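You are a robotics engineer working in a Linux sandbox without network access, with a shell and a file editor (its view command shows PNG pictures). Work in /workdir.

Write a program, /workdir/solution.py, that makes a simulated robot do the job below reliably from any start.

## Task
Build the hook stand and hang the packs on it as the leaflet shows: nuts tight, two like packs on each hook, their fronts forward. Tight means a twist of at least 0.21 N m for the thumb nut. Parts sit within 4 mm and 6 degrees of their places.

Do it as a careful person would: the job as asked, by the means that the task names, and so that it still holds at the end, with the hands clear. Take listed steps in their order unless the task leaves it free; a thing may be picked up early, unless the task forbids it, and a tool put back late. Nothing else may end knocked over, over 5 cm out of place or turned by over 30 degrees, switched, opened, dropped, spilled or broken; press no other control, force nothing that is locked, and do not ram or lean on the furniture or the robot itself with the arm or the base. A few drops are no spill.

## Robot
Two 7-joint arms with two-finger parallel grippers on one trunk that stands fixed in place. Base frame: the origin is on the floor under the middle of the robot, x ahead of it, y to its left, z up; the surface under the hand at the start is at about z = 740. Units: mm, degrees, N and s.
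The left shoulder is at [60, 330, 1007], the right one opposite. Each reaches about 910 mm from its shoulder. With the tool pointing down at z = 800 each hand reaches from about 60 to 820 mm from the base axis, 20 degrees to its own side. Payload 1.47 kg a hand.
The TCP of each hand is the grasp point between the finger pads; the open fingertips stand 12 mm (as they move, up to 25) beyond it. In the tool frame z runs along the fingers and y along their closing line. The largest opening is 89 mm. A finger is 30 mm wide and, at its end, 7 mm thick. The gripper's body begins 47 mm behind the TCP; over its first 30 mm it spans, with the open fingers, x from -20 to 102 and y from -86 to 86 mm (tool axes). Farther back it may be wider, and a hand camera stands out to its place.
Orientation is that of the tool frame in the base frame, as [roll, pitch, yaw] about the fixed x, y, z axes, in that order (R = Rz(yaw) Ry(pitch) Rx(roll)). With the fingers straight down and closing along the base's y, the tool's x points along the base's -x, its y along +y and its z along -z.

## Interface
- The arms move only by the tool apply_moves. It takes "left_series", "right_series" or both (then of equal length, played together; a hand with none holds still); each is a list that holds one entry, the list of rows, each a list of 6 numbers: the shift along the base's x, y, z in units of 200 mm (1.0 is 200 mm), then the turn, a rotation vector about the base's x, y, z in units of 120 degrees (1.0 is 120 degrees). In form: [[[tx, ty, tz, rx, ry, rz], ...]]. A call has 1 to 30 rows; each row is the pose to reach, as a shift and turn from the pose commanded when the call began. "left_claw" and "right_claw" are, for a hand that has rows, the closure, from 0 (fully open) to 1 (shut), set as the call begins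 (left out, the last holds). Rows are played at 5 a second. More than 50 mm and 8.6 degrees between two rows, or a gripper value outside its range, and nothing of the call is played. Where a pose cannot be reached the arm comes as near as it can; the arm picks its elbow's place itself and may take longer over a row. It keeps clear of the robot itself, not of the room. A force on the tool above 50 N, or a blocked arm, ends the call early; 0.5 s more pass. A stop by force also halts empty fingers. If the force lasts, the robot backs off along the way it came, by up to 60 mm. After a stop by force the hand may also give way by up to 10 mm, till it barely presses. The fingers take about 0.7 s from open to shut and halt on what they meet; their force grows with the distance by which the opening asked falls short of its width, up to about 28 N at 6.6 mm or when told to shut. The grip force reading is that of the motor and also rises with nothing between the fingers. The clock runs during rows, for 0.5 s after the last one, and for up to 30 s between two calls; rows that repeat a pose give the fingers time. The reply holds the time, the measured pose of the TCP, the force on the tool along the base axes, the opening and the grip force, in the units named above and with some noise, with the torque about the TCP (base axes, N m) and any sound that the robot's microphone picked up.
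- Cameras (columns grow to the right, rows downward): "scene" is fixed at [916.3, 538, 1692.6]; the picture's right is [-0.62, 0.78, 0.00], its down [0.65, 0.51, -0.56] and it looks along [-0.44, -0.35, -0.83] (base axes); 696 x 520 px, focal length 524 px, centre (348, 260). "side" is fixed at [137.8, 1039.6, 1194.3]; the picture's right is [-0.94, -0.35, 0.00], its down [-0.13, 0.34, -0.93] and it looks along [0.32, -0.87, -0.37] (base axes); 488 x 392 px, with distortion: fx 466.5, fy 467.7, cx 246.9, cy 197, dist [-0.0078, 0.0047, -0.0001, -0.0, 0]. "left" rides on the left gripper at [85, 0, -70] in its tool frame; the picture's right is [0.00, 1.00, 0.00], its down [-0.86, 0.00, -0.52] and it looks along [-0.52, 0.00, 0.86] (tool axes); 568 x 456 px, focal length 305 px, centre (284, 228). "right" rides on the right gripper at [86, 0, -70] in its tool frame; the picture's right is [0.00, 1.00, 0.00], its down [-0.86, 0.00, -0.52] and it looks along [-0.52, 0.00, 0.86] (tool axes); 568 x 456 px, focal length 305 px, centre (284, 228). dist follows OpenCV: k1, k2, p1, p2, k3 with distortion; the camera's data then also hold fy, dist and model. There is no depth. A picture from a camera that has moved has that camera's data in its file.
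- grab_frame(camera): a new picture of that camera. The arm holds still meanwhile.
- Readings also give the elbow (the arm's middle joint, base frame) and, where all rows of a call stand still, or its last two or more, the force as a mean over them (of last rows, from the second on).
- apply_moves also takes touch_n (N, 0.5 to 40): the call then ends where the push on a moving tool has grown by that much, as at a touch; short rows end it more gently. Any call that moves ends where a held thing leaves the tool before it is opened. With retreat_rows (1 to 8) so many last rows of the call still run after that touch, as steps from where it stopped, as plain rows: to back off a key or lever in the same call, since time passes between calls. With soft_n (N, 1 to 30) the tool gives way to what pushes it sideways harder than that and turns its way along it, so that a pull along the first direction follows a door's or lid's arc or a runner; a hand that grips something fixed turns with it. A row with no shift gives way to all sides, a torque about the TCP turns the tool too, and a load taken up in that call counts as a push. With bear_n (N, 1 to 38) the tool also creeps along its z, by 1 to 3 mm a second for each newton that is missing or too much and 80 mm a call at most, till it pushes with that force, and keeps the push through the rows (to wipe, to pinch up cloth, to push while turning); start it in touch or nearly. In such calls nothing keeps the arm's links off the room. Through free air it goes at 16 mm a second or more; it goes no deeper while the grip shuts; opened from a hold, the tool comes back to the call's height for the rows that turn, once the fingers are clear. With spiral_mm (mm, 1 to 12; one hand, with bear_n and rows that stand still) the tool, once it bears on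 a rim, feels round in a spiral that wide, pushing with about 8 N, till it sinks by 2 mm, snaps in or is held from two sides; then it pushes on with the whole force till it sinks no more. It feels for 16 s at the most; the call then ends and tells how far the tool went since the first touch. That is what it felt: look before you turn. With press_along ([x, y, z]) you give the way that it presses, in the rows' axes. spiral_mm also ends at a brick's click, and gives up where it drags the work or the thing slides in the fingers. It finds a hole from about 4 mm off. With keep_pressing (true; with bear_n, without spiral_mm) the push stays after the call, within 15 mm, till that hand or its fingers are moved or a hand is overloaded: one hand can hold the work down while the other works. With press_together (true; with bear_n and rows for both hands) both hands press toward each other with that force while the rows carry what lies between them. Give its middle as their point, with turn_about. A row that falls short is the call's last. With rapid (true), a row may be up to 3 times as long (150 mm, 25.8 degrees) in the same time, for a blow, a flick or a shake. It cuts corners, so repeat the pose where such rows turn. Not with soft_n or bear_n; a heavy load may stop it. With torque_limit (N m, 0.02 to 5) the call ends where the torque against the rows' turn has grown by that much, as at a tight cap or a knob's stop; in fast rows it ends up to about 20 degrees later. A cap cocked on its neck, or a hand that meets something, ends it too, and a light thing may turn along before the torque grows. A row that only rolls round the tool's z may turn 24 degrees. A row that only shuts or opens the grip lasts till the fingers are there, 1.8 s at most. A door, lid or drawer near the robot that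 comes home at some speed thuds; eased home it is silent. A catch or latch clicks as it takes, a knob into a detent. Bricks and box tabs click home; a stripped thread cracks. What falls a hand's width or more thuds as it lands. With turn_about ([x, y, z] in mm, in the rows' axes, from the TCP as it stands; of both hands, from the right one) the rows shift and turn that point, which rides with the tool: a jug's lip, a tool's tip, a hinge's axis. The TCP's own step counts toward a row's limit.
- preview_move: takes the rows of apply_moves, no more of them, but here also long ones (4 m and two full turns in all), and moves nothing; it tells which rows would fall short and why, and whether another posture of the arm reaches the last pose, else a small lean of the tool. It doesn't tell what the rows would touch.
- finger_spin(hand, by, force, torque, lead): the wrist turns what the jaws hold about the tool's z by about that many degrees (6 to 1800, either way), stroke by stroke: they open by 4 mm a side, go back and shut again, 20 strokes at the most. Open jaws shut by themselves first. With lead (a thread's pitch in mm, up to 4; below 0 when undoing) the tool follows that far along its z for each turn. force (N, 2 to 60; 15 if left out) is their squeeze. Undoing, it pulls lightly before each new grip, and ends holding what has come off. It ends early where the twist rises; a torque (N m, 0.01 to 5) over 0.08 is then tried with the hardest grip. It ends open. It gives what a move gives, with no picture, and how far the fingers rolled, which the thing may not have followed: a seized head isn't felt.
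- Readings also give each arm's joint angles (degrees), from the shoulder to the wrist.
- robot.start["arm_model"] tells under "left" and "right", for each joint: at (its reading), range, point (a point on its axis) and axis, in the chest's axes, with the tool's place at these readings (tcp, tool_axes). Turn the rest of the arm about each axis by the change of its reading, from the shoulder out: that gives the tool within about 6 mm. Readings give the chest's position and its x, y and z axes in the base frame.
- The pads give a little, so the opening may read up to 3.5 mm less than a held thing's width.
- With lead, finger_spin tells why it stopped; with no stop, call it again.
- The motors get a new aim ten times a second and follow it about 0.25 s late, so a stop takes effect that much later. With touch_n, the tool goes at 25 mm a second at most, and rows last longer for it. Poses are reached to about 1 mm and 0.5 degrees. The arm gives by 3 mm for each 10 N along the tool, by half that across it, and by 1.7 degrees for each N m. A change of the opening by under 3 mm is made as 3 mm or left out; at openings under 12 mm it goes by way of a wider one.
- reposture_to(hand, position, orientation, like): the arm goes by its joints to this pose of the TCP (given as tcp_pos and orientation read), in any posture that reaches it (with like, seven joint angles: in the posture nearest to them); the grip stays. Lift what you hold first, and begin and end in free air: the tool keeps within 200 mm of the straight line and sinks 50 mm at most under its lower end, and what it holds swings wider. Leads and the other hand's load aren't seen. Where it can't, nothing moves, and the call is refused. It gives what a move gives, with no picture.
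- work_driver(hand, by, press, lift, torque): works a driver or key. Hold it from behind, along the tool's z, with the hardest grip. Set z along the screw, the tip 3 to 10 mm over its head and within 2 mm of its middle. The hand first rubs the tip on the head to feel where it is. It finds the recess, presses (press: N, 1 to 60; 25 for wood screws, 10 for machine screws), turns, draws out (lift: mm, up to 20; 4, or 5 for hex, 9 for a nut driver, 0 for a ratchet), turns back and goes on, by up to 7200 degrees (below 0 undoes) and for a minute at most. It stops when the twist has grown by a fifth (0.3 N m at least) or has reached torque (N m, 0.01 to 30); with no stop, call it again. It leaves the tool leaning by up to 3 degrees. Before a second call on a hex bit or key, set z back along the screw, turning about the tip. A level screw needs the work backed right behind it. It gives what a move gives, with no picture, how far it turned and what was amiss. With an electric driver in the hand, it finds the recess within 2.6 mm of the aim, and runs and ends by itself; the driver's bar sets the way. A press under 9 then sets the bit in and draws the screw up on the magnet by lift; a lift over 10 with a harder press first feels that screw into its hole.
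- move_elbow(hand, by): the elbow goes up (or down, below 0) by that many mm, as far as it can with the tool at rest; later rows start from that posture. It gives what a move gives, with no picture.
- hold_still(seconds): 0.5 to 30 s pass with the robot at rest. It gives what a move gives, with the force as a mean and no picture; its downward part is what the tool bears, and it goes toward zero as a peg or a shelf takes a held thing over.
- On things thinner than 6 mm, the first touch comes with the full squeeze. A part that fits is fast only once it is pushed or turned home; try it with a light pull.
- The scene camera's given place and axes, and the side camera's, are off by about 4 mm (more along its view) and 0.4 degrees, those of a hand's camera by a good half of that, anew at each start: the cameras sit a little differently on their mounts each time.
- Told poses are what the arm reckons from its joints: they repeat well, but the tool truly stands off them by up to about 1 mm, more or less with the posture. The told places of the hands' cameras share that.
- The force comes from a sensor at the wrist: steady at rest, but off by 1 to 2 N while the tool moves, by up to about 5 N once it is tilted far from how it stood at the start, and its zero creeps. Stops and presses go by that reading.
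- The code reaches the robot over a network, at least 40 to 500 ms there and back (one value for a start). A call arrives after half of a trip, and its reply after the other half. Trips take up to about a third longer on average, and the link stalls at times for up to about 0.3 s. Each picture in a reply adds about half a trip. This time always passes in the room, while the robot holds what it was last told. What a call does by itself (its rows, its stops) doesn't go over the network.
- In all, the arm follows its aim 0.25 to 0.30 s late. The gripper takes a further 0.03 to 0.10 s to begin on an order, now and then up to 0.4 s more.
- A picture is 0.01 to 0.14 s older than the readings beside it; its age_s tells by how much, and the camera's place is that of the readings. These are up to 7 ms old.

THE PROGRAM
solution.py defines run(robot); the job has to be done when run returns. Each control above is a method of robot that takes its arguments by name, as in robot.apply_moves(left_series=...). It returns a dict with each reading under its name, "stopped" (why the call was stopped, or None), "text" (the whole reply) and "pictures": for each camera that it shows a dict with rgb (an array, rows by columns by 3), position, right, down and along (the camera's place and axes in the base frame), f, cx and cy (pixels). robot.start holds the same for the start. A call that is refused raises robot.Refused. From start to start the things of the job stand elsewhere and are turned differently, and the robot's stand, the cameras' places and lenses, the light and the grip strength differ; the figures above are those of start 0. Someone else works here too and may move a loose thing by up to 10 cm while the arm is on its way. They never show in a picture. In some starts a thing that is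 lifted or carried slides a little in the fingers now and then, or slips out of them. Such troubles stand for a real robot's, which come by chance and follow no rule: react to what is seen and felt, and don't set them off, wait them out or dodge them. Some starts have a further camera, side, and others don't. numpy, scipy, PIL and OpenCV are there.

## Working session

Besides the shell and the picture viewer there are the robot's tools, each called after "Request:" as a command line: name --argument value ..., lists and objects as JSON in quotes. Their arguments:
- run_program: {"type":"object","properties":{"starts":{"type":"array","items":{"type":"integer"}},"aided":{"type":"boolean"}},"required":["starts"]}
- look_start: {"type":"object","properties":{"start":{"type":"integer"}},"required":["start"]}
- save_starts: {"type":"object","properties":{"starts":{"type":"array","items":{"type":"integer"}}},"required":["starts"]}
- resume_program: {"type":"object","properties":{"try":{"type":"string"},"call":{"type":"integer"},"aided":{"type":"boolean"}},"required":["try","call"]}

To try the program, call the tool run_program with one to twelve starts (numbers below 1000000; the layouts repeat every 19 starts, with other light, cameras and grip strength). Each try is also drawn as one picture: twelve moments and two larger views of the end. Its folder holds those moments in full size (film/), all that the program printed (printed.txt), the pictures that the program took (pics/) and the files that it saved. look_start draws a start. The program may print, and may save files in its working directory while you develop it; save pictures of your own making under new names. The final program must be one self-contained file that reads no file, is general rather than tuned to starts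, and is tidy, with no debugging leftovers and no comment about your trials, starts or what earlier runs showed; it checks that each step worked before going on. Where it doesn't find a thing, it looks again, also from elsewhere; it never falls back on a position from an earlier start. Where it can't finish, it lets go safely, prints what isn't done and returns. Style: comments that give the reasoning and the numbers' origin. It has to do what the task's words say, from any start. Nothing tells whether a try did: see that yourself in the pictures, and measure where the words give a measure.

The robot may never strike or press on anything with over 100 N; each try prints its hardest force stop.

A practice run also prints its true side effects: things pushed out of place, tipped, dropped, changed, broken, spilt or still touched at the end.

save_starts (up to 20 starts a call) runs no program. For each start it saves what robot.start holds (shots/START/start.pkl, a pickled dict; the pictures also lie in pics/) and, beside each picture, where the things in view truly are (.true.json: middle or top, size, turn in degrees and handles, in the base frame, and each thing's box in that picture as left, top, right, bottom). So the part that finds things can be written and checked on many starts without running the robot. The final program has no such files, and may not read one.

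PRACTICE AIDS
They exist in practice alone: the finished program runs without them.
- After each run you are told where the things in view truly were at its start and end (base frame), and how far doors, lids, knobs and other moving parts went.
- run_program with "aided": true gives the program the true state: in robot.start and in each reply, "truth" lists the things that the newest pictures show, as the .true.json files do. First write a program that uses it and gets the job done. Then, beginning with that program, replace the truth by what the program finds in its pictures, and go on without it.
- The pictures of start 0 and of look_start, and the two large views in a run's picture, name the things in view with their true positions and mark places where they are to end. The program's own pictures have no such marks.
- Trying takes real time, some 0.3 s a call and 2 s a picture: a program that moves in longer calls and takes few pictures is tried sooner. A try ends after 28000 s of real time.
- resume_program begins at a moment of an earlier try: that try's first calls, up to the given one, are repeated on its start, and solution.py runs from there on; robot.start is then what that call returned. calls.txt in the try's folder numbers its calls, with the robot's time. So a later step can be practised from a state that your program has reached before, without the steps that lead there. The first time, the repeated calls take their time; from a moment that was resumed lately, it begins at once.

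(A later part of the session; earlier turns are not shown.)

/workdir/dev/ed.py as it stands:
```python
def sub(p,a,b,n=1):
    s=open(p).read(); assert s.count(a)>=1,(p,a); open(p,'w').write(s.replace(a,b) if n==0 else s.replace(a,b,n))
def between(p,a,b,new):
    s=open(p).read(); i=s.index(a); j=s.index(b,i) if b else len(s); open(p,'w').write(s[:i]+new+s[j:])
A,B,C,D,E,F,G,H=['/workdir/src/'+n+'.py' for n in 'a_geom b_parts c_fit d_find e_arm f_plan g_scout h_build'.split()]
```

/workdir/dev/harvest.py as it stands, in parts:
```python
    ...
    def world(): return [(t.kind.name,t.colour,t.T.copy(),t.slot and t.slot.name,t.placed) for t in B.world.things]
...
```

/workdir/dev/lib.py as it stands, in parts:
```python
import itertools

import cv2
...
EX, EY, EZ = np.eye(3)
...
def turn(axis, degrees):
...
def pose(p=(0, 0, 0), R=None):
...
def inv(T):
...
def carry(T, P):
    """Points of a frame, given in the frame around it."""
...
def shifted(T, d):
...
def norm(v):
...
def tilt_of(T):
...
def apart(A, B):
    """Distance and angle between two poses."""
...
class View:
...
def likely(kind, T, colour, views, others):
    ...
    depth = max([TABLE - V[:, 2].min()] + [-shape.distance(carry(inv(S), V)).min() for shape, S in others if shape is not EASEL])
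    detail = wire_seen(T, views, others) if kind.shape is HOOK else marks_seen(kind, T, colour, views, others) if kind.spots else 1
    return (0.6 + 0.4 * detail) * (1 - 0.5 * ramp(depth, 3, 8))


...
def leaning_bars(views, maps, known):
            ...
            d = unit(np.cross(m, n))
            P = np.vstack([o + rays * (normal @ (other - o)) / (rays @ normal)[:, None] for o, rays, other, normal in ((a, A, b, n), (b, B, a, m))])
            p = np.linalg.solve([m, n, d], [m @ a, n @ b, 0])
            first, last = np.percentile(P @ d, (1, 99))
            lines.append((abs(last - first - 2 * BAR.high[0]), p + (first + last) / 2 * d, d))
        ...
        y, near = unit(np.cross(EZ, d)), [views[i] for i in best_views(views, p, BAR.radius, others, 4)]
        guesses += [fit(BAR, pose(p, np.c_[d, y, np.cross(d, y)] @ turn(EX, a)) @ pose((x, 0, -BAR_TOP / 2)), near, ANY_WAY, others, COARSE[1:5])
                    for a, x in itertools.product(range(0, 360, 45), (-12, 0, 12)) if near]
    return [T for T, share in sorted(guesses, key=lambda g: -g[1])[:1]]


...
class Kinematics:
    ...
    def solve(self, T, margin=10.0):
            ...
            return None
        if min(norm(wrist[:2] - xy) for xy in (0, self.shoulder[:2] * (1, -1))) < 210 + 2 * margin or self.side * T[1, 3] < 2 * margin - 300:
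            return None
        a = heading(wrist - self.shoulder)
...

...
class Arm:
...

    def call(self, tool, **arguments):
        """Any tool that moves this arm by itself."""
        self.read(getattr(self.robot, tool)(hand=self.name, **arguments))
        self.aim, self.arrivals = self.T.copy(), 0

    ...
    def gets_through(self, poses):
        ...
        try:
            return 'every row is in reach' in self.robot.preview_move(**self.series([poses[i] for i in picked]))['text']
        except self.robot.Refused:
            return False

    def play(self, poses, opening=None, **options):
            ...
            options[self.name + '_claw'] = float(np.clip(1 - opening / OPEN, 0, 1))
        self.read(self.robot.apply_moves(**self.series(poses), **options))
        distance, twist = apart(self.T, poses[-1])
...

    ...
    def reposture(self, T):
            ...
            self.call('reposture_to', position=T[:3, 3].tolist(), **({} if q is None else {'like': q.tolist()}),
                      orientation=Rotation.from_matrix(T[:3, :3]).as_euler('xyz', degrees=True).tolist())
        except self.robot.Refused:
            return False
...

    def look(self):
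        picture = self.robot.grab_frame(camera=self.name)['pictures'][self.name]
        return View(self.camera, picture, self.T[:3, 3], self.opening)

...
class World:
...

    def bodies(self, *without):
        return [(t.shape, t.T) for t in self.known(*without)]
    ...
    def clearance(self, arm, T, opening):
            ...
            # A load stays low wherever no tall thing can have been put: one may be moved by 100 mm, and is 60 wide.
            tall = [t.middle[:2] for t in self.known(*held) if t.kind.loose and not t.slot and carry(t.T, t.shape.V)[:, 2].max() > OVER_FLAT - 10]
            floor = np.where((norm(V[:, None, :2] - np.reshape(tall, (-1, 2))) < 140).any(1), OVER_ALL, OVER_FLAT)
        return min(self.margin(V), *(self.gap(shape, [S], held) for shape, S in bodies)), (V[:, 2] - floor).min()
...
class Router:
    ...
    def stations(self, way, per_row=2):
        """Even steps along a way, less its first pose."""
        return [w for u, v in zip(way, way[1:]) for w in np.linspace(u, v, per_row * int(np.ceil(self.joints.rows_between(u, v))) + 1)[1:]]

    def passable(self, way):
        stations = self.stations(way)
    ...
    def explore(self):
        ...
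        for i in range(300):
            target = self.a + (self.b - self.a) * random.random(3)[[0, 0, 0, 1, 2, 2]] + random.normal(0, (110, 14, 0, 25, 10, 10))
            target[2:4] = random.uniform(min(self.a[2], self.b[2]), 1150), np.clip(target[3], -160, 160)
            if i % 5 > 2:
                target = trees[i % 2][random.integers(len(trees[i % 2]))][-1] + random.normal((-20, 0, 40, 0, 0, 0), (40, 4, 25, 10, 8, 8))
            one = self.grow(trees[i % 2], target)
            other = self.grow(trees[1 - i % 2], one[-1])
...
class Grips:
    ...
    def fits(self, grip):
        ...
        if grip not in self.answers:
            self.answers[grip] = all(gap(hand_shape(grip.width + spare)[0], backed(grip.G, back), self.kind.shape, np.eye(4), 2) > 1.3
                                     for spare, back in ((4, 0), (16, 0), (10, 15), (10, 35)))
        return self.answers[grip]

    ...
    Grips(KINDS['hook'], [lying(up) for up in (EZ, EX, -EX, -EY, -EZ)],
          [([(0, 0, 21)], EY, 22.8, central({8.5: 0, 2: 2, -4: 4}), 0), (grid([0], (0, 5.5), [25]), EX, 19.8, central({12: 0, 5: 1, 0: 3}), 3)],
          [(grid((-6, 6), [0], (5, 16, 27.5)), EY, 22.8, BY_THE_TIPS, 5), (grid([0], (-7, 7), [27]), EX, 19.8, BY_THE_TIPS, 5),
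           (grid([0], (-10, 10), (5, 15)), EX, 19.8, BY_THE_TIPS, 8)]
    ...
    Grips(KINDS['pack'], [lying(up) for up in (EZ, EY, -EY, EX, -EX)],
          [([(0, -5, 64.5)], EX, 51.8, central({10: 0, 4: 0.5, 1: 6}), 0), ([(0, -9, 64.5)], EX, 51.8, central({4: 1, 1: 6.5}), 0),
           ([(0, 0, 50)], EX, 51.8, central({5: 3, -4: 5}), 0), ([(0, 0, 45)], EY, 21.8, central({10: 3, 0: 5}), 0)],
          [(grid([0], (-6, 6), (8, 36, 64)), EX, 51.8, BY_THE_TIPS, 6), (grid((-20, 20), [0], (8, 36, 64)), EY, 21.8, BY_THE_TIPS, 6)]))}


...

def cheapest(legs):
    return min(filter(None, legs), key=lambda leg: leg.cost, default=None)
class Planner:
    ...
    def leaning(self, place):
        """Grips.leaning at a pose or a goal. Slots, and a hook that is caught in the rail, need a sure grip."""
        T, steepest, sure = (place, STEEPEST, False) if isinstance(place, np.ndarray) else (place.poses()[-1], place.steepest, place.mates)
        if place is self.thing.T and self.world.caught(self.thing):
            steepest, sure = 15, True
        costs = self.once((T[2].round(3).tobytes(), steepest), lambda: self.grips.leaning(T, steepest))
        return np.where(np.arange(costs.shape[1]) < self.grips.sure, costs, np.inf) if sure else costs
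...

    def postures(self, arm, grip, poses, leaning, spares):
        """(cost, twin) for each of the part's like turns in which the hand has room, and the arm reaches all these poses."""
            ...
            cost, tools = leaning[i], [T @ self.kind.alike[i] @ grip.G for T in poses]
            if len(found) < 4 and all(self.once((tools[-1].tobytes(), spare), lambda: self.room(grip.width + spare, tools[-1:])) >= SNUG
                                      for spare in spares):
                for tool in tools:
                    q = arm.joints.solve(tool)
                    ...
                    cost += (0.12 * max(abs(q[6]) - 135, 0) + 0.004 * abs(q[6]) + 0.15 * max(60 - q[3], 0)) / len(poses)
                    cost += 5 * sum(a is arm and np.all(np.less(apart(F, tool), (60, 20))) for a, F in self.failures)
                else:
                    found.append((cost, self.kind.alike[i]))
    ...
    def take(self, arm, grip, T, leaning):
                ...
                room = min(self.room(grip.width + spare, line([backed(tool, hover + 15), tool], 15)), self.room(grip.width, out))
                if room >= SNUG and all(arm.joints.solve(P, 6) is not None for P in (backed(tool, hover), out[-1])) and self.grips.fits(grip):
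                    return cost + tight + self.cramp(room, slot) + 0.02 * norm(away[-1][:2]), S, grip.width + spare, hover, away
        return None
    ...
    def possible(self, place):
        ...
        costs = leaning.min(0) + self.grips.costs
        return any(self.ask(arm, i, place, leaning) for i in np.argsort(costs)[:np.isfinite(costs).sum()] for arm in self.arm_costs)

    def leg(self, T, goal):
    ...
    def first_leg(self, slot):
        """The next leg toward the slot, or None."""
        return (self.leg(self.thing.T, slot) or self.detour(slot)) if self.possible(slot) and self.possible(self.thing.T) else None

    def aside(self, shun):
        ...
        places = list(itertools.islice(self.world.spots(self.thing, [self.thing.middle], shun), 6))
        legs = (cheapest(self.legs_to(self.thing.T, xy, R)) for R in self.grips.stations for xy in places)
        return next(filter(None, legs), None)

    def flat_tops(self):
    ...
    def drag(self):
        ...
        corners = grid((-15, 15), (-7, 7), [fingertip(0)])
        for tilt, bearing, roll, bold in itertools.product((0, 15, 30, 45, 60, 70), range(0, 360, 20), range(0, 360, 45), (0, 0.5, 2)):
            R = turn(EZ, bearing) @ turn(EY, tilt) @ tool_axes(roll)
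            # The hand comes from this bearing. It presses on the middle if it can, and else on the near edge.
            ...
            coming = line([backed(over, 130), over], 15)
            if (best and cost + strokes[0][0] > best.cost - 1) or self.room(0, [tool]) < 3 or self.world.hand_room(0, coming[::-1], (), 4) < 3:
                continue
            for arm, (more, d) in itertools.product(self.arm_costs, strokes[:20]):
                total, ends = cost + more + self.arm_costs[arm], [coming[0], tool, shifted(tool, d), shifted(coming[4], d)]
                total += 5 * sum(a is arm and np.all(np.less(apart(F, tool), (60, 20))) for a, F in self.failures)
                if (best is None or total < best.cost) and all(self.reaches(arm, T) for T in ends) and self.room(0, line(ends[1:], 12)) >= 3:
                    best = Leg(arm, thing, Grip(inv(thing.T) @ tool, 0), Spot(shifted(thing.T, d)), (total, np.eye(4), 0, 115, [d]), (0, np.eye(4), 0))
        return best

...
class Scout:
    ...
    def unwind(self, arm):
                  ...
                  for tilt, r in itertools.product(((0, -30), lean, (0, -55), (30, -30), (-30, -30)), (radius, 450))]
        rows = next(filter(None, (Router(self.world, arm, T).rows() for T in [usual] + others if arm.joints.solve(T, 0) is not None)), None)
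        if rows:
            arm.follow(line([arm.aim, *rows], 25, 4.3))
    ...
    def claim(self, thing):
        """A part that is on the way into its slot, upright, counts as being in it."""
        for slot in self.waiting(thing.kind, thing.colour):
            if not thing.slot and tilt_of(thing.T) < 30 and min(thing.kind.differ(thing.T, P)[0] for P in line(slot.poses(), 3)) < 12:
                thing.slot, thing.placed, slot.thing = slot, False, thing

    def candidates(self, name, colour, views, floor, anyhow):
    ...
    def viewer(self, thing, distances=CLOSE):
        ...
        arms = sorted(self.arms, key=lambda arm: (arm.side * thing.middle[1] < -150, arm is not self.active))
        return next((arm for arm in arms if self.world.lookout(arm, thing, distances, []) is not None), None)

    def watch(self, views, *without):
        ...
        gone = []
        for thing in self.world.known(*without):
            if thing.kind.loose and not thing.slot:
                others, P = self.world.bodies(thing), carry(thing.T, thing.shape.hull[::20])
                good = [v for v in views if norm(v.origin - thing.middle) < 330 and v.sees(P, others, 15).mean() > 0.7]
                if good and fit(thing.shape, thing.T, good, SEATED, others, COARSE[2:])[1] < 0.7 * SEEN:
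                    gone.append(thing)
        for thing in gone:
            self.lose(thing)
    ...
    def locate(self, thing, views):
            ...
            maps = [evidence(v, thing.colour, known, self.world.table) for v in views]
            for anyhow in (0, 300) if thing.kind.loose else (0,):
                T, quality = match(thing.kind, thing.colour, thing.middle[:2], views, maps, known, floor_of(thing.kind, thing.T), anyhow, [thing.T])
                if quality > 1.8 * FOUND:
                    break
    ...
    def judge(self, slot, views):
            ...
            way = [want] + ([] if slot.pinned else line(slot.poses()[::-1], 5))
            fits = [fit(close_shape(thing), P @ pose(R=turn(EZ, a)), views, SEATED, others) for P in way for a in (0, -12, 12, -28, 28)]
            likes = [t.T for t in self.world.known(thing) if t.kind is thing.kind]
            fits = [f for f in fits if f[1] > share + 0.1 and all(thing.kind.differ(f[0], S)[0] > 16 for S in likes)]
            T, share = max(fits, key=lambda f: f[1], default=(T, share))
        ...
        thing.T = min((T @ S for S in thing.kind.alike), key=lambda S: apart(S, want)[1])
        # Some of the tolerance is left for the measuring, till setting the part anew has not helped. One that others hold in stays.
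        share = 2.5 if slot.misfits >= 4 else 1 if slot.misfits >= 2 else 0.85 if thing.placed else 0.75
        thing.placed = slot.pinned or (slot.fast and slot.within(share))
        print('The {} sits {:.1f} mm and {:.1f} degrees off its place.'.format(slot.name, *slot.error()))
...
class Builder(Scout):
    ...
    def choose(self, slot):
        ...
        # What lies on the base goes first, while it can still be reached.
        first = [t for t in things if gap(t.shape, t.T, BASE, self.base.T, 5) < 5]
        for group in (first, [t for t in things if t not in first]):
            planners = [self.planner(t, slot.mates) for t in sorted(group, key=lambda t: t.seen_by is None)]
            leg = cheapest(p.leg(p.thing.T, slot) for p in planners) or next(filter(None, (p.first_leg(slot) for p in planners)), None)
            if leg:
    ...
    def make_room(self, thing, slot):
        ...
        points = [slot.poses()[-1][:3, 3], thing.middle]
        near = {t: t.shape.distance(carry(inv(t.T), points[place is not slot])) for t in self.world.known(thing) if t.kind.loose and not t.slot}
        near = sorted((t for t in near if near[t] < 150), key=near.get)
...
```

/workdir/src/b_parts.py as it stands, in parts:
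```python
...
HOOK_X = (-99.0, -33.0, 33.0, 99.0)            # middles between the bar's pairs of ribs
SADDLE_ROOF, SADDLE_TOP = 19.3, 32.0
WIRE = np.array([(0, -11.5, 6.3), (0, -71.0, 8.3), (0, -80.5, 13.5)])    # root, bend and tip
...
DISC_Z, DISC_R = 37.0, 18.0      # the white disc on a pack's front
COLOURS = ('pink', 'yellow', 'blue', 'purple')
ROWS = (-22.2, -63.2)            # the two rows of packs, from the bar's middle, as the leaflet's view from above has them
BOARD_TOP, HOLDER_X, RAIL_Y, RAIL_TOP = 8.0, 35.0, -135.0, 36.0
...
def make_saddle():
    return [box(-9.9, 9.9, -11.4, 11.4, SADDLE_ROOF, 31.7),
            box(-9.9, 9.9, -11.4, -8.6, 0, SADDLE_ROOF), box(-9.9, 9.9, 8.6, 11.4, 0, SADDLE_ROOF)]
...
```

```bash
cd /workdir && python3 - <<'EOF'
import sys; sys.path.insert(0,'dev')
from ed import *
sub(A,'import itertools\n','''"""Builds the hook stand and hangs the packs on it, in the order of the leaflet's steps.

The hand cameras survey the table. Each thing is found by its colour, and its pose by fitting its shape to the edges
in the pictures. A planner picks the arm, the grip and, where one grip will not do, a place to put the part down in
between. Each part is measured before it is taken, in the fingers, and again in its place. Whatever has slipped out
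or been moved is sought anew, and whatever sits badly is set again.
"""
import itertools
''')
sub(B,"SADDLE_ROOF, SADDLE_TOP = 19.3, 32.0","SADDLE_ROOF, SADDLE_TOP = 19.3, 31.7")
sub(B,"box(-9.9, 9.9, -11.4, 11.4, SADDLE_ROOF, 31.7)","box(-9.9, 9.9, -11.4, 11.4, SADDLE_ROOF, SADDLE_TOP)")
sub(B,"COLOURS = ('pink', 'yellow', 'blue', 'purple')\nROWS = (-22.2, -63.2)            # the two rows of packs, from the bar's middle, as the leaflet's view from above has them",
"# The leaflet's view from above gives the packs' colours from left to right, and their two rows from the bar's middle.\nCOLOURS, ROWS = ('pink', 'yellow', 'blue', 'purple'), (-22.2, -63.2)")
sub(D,'''    detail = wire_seen(T, views, others) if kind.shape is HOOK else marks_seen(kind, T, colour, views, others) if kind.spots else 1
''','''    if kind.shape is HOOK:
        detail = wire_seen(T, views, others)
    else:
        detail = marks_seen(kind, T, colour, views, others) if kind.spots else 1
''')
sub(D,'''            P = np.vstack([o + rays * (normal @ (other - o)) / (rays @ normal)[:, None] for o, rays, other, normal in ((a, A, b, n), (b, B, a, m))])
''','''            P = np.vstack([o + rays * (normal @ (other - o)) / (rays @ normal)[:, None]
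                           for o, rays, other, normal in ((a, A, b, n), (b, B, a, m))])
''')
sub(D,'''        guesses += [fit(BAR, pose(p, np.c_[d, y, np.cross(d, y)] @ turn(EX, a)) @ pose((x, 0, -BAR_TOP / 2)), near, ANY_WAY, others, COARSE[1:5])
                    for a, x in itertools.product(range(0, 360, 45), (-12, 0, 12)) if near]
''','''        for a, x in itertools.product(range(0, 360, 45), (-12, 0, 12)) if near else ():
            T = pose(p, np.c_[d, y, np.cross(d, y)] @ turn(EX, a)) @ pose((x, 0, -BAR_TOP / 2))
            guesses.append(fit(BAR, T, near, ANY_WAY, others, COARSE[1:5]))
''')
sub(E,'''        if min(norm(wrist[:2] - xy) for xy in (0, self.shoulder[:2] * (1, -1))) < 210 + 2 * margin or self.side * T[1, 3] < 2 * margin - 300:
''','''        from_robot = min(norm(wrist[:2] - xy) for xy in (0, self.shoulder[:2] * (1, -1)))
        if from_robot < 210 + 2 * margin or self.side * T[1, 3] < 2 * margin - 300:
''')
sub(E,'''    def call(self, tool, **arguments):
        """Any tool that moves this arm by itself."""
        self.read(getattr(self.robot, tool)(hand=self.name, **arguments))
''','''    def ask(self, tool, **arguments):
        try:
            return getattr(self.robot, tool)(**arguments)
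        except self.robot.Refused as refusal:
            raise Trouble(f'the robot refused {tool} ({refusal})') from refusal

    def call(self, tool, **arguments):
        """Any tool that moves this arm by itself."""
        self.read(self.ask(tool, hand=self.name, **arguments))
''')
sub(E,"self.read(self.robot.apply_moves(**self.series(poses), **options))","self.read(self.ask('apply_moves', **self.series(poses), **options))")
sub(E,'''            return 'every row is in reach' in self.robot.preview_move(**self.series([poses[i] for i in picked]))['text']
        except self.robot.Refused:''','''            return 'every row is in reach' in self.ask('preview_move', **self.series([poses[i] for i in picked]))['text']
        except Trouble:''')
sub(E,'''as_euler('xyz', degrees=True).tolist())
        except self.robot.Refused:''','''as_euler('xyz', degrees=True).tolist())
        except Trouble:''')
sub(E,"picture = self.robot.grab_frame(camera=self.name)['pictures'][self.name]","picture = self.ask('grab_frame', camera=self.name)['pictures'][self.name]")
sub(F,'''            tall = [t.middle[:2] for t in self.known(*held) if t.kind.loose and not t.slot and carry(t.T, t.shape.V)[:, 2].max() > OVER_FLAT - 10]
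''','''            tall = [t.middle[:2] for t in self.loose(*held) if carry(t.T, t.shape.V)[:, 2].max() > OVER_FLAT - 10]
''')
sub(F,'''    def bodies(self, *without):''','''    def loose(self, *without):
        """The parts that have not been built in."""
        return [t for t in self.known(*without) if t.kind.loose and not t.slot]

    def bodies(self, *without):''')
sub(F,'''        return [w for u, v in zip(way, way[1:]) for w in np.linspace(u, v, per_row * int(np.ceil(self.joints.rows_between(u, v))) + 1)[1:]]
''','''        return [w for u, v in zip(way, way[1:])
                for w in np.linspace(u, v, per_row * int(np.ceil(self.joints.rows_between(u, v))) + 1)[1:]]
''')
sub(F,'''            target = self.a + (self.b - self.a) * random.random(3)[[0, 0, 0, 1, 2, 2]] + random.normal(0, (110, 14, 0, 25, 10, 10))
''','''            shares = random.random(3)[[0, 0, 0, 1, 2, 2]]
            target = self.a + (self.b - self.a) * shares + random.normal(0, (110, 14, 0, 25, 10, 10))
''')
sub(F,'''                target = trees[i % 2][random.integers(len(trees[i % 2]))][-1] + random.normal((-20, 0, 40, 0, 0, 0), (40, 4, 25, 10, 8, 8))
''','''                # Small steps up and back lead out of a narrow place.
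                end = trees[i % 2][random.integers(len(trees[i % 2]))][-1]
                target = end + random.normal((-20, 0, 40, 0, 0, 0), (40, 4, 25, 10, 8, 8))
''')
sub(F,'''            self.answers[grip] = all(gap(hand_shape(grip.width + spare)[0], backed(grip.G, back), self.kind.shape, np.eye(4), 2) > 1.3
                                     for spare, back in ((4, 0), (16, 0), (10, 15), (10, 35)))
''','''            hands = [(hand_shape(grip.width + spare)[0], backed(grip.G, back))
                     for spare, back in ((4, 0), (16, 0), (10, 15), (10, 35))]
            self.answers[grip] = all(gap(*hand, self.kind.shape, np.eye(4), 2) > 1.3 for hand in hands)
''')
sub(F,'''central({8.5: 0, 2: 2, -4: 4}), 0), (grid([0], (0, 5.5), [25])''','''central({8.5: 0, 2: 2, -4: 4}), 0),
           (grid([0], (0, 5.5), [25])''')
sub(F,'''central({10: 0, 4: 0.5, 1: 6}), 0), ([(0, -9, 64.5)]''','''central({10: 0, 4: 0.5, 1: 6}), 0),
           ([(0, -9, 64.5)]''')
sub(F,'''EX, 51.8, BY_THE_TIPS, 6), (grid((-20, 20)''','''EX, 51.8, BY_THE_TIPS, 6),
           (grid((-20, 20)''')
sub(F,'''        T, steepest, sure = (place, STEEPEST, False) if isinstance(place, np.ndarray) else (place.poses()[-1], place.steepest, place.mates)
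        if place is self.thing.T and self.world.caught(self.thing):
            steepest, sure = 15, True
''','''        if not isinstance(place, np.ndarray):
            T, steepest, sure = place.poses()[-1], place.steepest, place.mates
        elif place is self.thing.T and self.world.caught(self.thing):
            T, steepest, sure = place, 15, True
        else:
            T, steepest, sure = place, STEEPEST, False
''')
sub(F,'''            if len(found) < 4 and all(self.once((tools[-1].tobytes(), spare), lambda: self.room(grip.width + spare, tools[-1:])) >= SNUG
                                      for spare in spares):
''','''            rooms = (self.once((tools[-1].tobytes(), spare), lambda: self.room(grip.width + spare, tools[-1:])) for spare in spares)
            if len(found) < 4 and all(room >= SNUG for room in rooms):
''')
sub(F,'''                if room >= SNUG and all(arm.joints.solve(P, 6) is not None for P in (backed(tool, hover), out[-1])) and self.grips.fits(grip):
''','''                ends = backed(tool, hover), out[-1]
                if room >= SNUG and all(arm.joints.solve(P, 6) is not None for P in ends) and self.grips.fits(grip):
''')
sub(F,'''        return any(self.ask(arm, i, place, leaning) for i in np.argsort(costs)[:np.isfinite(costs).sum()] for arm in self.arm_costs)
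''','''        grips = np.argsort(costs)[:np.isfinite(costs).sum()]
        return any(self.ask(arm, i, place, leaning) for i in grips for arm in self.arm_costs)
''')
sub(F,'''        return (self.leg(self.thing.T, slot) or self.detour(slot)) if self.possible(slot) and self.possible(self.thing.T) else None
''','''        if not (self.possible(slot) and self.possible(self.thing.T)):
            return None
        return self.leg(self.thing.T, slot) or self.detour(slot)
''')
sub(F,'''        for tilt, bearing, roll, bold in itertools.product((0, 15, 30, 45, 60, 70), range(0, 360, 20), range(0, 360, 45), (0, 0.5, 2)):
''','''        tilts = 0, 15, 30, 45, 60, 70
        for tilt, bearing, roll, bold in itertools.product(tilts, range(0, 360, 20), range(0, 360, 45), (0, 0.5, 2)):
''')
sub(F,'''            if (best and cost + strokes[0][0] > best.cost - 1) or self.room(0, [tool]) < 3 or self.world.hand_room(0, coming[::-1], (), 4) < 3:
                continue
''','''            hopeless = best and cost + strokes[0][0] > best.cost - 1
            if hopeless or self.room(0, [tool]) < 3 or self.world.hand_room(0, coming[::-1], (), 4) < 3:
                continue
''')
sub(F,'''                total += 5 * sum(a is arm and np.all(np.less(apart(F, tool), (60, 20))) for a, F in self.failures)
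                if (best is None or total < best.cost) and all(self.reaches(arm, T) for T in ends) and self.room(0, line(ends[1:], 12)) >= 3:
                    best = Leg(arm, thing, Grip(inv(thing.T) @ tool, 0), Spot(shifted(thing.T, d)), (total, np.eye(4), 0, 115, [d]), (0, np.eye(4), 0))
''','''                total += self.distrust(arm, tool)
                better = best is None or total < best.cost
                if better and all(self.reaches(arm, T) for T in ends) and self.room(0, line(ends[1:], 12)) >= 3:
                    take, give = (total, np.eye(4), 0, 115, [d]), (0, np.eye(4), 0)
                    best = Leg(arm, thing, Grip(inv(thing.T) @ tool, 0), Spot(shifted(thing.T, d)), take, give)
''')
sub(F,'''                    cost += 5 * sum(a is arm and np.all(np.less(apart(F, tool), (60, 20))) for a, F in self.failures)
''','''                    cost += self.distrust(arm, tool)
''')
sub(F,'''    def postures(self,''','''    def distrust(self, arm, tool):
        """The cost of coming close to a pose at which this arm has had a setback."""
        return 5 * sum(a is arm and np.all(np.less(apart(F, tool), (60, 20))) for a, F in self.failures)

    def postures(self,''')
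sub(G,'''        rows = next(filter(None, (Router(self.world, arm, T).rows() for T in [usual] + others if arm.joints.solve(T, 0) is not None)), None)
''','''        goals = (T for T in [usual] + others if arm.joints.solve(T, 0) is not None)
        rows = first(Router(self.world, arm, T).rows() for T in goals)
''')
sub(G,'''        for slot in self.waiting(thing.kind, thing.colour):
            if not thing.slot and tilt_of(thing.T) < 30 and min(thing.kind.differ(thing.T, P)[0] for P in line(slot.poses(), 3)) < 12:
''','''        for slot in self.waiting(thing.kind, thing.colour):
            off = min(thing.kind.differ(thing.T, P)[0] for P in line(slot.poses(), 3))
            if not thing.slot and tilt_of(thing.T) < 30 and off < 12:
''')
sub(G,'''            for anyhow in (0, 300) if thing.kind.loose else (0,):
                T, quality = match(thing.kind, thing.colour, thing.middle[:2], views, maps, known, floor_of(thing.kind, thing.T), anyhow, [thing.T])
''','''            floor = floor_of(thing.kind, thing.T)
            for anyhow in (0, 300) if thing.kind.loose else (0,):
                T, quality = match(thing.kind, thing.colour, thing.middle[:2], views, maps, known, floor, anyhow, [thing.T])
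''')
sub(G,'''            fits = [fit(close_shape(thing), P @ pose(R=turn(EZ, a)), views, SEATED, others) for P in way for a in (0, -12, 12, -28, 28)]
''','''            fits = [fit(close_shape(thing), P @ pose(R=turn(EZ, a)), views, SEATED, others)
                    for P in way for a in (0, -12, 12, -28, 28)]
''')
sub(G,'''        # Some of the tolerance is left for the measuring, till setting the part anew has not helped. One that others hold in stays.
''','''        # Some of the tolerance is left for the measuring, till setting the part anew has not helped.
        # A part that others hold in stays as it is.
''')
sub(G,'''        for thing in self.world.known(*without):
            if thing.kind.loose and not thing.slot:
                others, P = self.world.bodies(thing), carry(thing.T, thing.shape.hull[::20])
                good = [v for v in views if norm(v.origin - thing.middle) < 330 and v.sees(P, others, 15).mean() > 0.7]
                if good and fit(thing.shape, thing.T, good, SEATED, others, COARSE[2:])[1] < 0.7 * SEEN:
                    gone.append(thing)
''','''        for thing in self.world.loose(*without):
            others, P = self.world.bodies(thing), carry(thing.T, thing.shape.hull[::20])
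            good = [v for v in views if norm(v.origin - thing.middle) < 330 and v.sees(P, others, 15).mean() > 0.7]
            if good and fit(thing.shape, thing.T, good, SEATED, others, COARSE[2:])[1] < 0.7 * SEEN:
                gone.append(thing)
''')
sub(G,"return next((arm for arm in arms if self.world.lookout(arm, thing, distances, []) is not None), None)","return first(arm for arm in arms if self.world.lookout(arm, thing, distances, []) is not None)")
sub(H,'''        first = [t for t in things if gap(t.shape, t.T, BASE, self.base.T, 5) < 5]
        for group in (first, [t for t in things if t not in first]):''','''        on_base = [t for t in things if gap(t.shape, t.T, BASE, self.base.T, 5) < 5]
        for group in (on_base, [t for t in things if t not in on_base]):''')
sub(H,"or next(filter(None, (p.first_leg(slot) for p in planners)), None)","or first(p.first_leg(slot) for p in planners)")
sub(H,"for t in self.world.known(thing) if t.kind.loose and not t.slot}","for t in self.world.loose(thing)}")
sub(F,'''        legs = (cheapest(self.legs_to(self.thing.T, xy, R)) for R in self.grips.stations for xy in places)
        return next(filter(None, legs), None)
''','''        return first(cheapest(self.legs_to(self.thing.T, xy, R)) for R in self.grips.stations for xy in places)
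''')
sub(F,'''def cheapest(legs):''','''def first(options):
    """The first of these that exists; the later ones are not worked out."""
    return next(filter(None, options), None)


def cheapest(legs):''')
EOF
grep -nw "first" src/*.py | grep -v '"""\|#' 
```

```text
src/d_find.py:346:            first, last = np.percentile(P @ d, (1, 99))
src/d_find.py:347:            lines.append((abs(last - first - 2 * BAR.high[0]), p + (first + last) / 2 * d, d))
src/e_arm.py:79:        first = self.sense * a, 10, 0, 110, 0, 60, self.sense * wrap(a - split(T[:3, :3])[1] - 180)
src/e_arm.py:80:        q = self.converge(T, first)
src/f_plan.py:153:        return all(self.free(u) for first in (2, 0, 1, 3) for u in stations[first::4])
src/f_plan.py:275:    spare: how far over the table it is let go, where a leaning finger's corner would touch first.
src/f_plan.py:429:def first(options):
src/f_plan.py:586:                for first in sorted(self.legs_to(thing.T, xy, R), key=lambda leg: leg.cost)[:3 if rank else 12]:
src/f_plan.py:587:                    onward = (leg for better in stations[:rank] for leg in self.legs_to(first.goal.T, xy, better))
src/f_plan.py:588:                    second = first if R is TIPPING_OVER else self.leg(first.goal.T, slot) or next(onward, None)
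src/f_plan.py:589:                    found += [(first.cost + second.cost + n, first)] if second else []
src/f_plan.py:605:        return first(cheapest(self.legs_to(self.thing.T, xy, R)) for R in self.grips.stations for xy in places)
src/g_scout.py:34:            raise Trouble('an arm cannot leave its first posture')
src/g_scout.py:77:        rows = first(Router(self.world, arm, T).rows() for T in goals)
src/g_scout.py:217:        return first(arm for arm in arms if self.world.lookout(arm, thing, distances, []) is not None)
src/h_build.py:33:            leg = cheapest(p.leg(p.thing.T, slot) for p in planners) or first(p.first_leg(slot) for p in planners)
src/h_build.py:110:        Where the saddle is right against the rail, the wire is first tipped, and the stroke leads away from the rail.
```

```bash
cd /workdir && sed -i 's/^def first(options)/def first_of(options)/; s/return first(cheapest/return first_of(cheapest/' src/f_plan.py && sed -i 's/rows = first(Router/rows = first_of(Router/; s/return first(arm for/return first_of(arm for/' src/g_scout.py && sed -i 's/or first(p.first_leg/or first_of(p.first_leg/' src/h_build.py && bash dev/build.sh dev/wrap.py && awk 'length($0)>130 {print FILENAME":"FNR}' src/*.py; head -20 dev/mock.py; (timeout 500 python3 dev/mock.py 3 2>&1 | tail -12 & python3 dev/t_plan.py 9 13 | cut -c1-300; cat dev/t_rest.py | head -40; wait)
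```

```text
src/f_plan.py:477
"""offline stand-in for the robot: flat-shaded pictures, no real physics. usage: mock.py layout [slip prob] [seed]"""
import os; os.environ['OMP_NUM_THREADS']=os.environ['OPENBLAS_NUM_THREADS']='1'
import sys,pickle,time; sys.path.insert(0,'/workdir/dev')
from lib import *
import lib
cv2.setNumThreads(1)
TAB=np.array([120,112,95.])
def hue(h,d,b=0): return TAB*np.exp(np.array([d*np.cos(np.radians(h)),0,d*np.sin(np.radians(h))])+b)
COL={k:hue(v[0],.65,-.25) for k,v in HUES.items()}
COL.update(wood=TAB*np.exp([.2,0,-.15])*.8,grey=TAB*np.exp([0,0,.15])*1.3,dark=np.array([25,25,27.]),white=TAB*np.exp([0,0,.12])*1.6)
def painted(t):
    n=t.kind.name; S=t.shape.solids
    if n=='base': return [(s,COL['white']*.85) for s in S]+[(Solid(BASE_LABEL,PLATE-.5,PLATE+.03),COL['green'])]+[(box(x-10.4,x+10.4,34.6,55.4,38,39.03),COL['white']*.45) for x in (-146,146)]
    if n=='easel': return [(S[0],COL['white']),(Solid(LEAFLET_LABEL,-.5,.3,LEAFLET),COL['green']),(Solid(rectangle(22,181,17,85.5),-.5,.1,LEAFLET),COL['white']*.7)]
    if n=='bar': return [(S[0],COL['green'])]+[(s,COL['white']) for s in S[1:]]
    if n=='hook': return [(s,COL['dark']) for s in S[:3]]+[(s,COL['white']*1.2) for s in S[3:]]
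    if n=='pack': return [(s,COL[t.colour]) for s in S]+[(box(-25.9,25.9,10,10.95,0,70),COL['white']),(rod((0,-1.03,PACK_HOLE),(0,1.03,PACK_HOLE),6),TAB)]
    return [(s,COL[t.colour]) for s in S]
class Refused(Exception): pass
class Mock:
9 Lo7 Lo3 Lb5 Rn12 Ln>spot^34[60/30] Ln1 Lh6 Lh6 Lh6 Lh11 Rp14[7/9] Rp8[0/1] Rp8[0/1] Rp>spot7[7/8](5s) Rp7[8/9] Rp4[0/1] Rp7[0/1] Rp7[0/1] Rp13[7/6]
13 Lo5 Lo14[30/30](9s) Lb9[8/8] Ln4 Ln>spot^30[38/53] Rn11 Lh10 Lh8 Lh14[15/15] Lh>spot27[38/53](2s) Rh12 Rp9[8/9] Rp26[8/6](4s) Rp8[0/1] Rp9[8/9](3s) Rp4[0/1] Rp>spot32[45/45](12s) Rp2[0/1] Rp5[0/1] Rp11[0/1]
"""each kind dropped in each rest near its start place or the stand: can the planner recover?"""
import sys; sys.path.insert(0,'/workdir/dev')
from t_plan import *
s=int(sys.argv[1]); rng=np.random.default_rng(int(sys.argv[2]))
B=builder(s); done=set()
for slot in B.slots:
    if slot.kind.name not in done or slot.name in ('right nut','hook 4','front yellow pack'):
        done.add(slot.kind.name)
        things=B.parts_for(slot); thing=things[0]; others=things[1:]
        for o in others: o.colour='x'
        T0=thing.T
        for ri,R in enumerate(thing.kind.rests):
            for near in (T0[:2,3],slot.poses()[-1][:2,3]):
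                for k in range(500):
                    p=near+rng.normal(0,30+k,2); T=thing.kind.resting(turn(EZ,rng.uniform(0,360))@R,p,level_under(np.r_[p,0],B.world.things)+.02)
                    if B.world.gap(thing.shape,[T],[thing])>-.01 and B.world.table.distance(np.r_[p,720])<-30: break
                save=[(t,t.T) for t in B.world.things]; thing.T=T; out=[]
                fill(B,slot,out); print(s,slot.name,'up',R[2].round().astype(int),p.round(),' '.join(out),flush=True)
                for t,X in save: t.T=X
                slot.thing=thing.slot=None
        for o in others: o.colour=slot.colour
    fill(B,slot,[])
The back pink pack sits 3.5 mm and 179.8 degrees off its place.
[1683s cpu 205] right pink pack -> spot cost 9.0 tilts 1 0
[1716s cpu 208] right pink pack -> back pink pack cost 3.8 tilts 8 9
The back pink pack sits 3.1 mm and 179.6 degrees off its place.
The back pink pack sits 3.8 mm and 179.9 degrees off its place.
[1776s cpu 220] right pink pack -> spot cost 9.0 tilts 1 0
[1810s cpu 225] right pink pack -> back pink pack cost 3.8 tilts 8 9
The back pink pack sits 3.3 mm and 179.8 degrees off its place.
The back pink pack sits 3.4 mm and 179.8 degrees off its place.
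Stopped: the back pink pack cannot be put in place.
Not done: back pink pack, back yellow pack, back blue pack, back purple pack, front pink pack, front yellow pack, front blue pack, front purple pack.
layout ['3'] sim 1870 pics 220 calls 798 cpu 230 hits 0 filled 10
```

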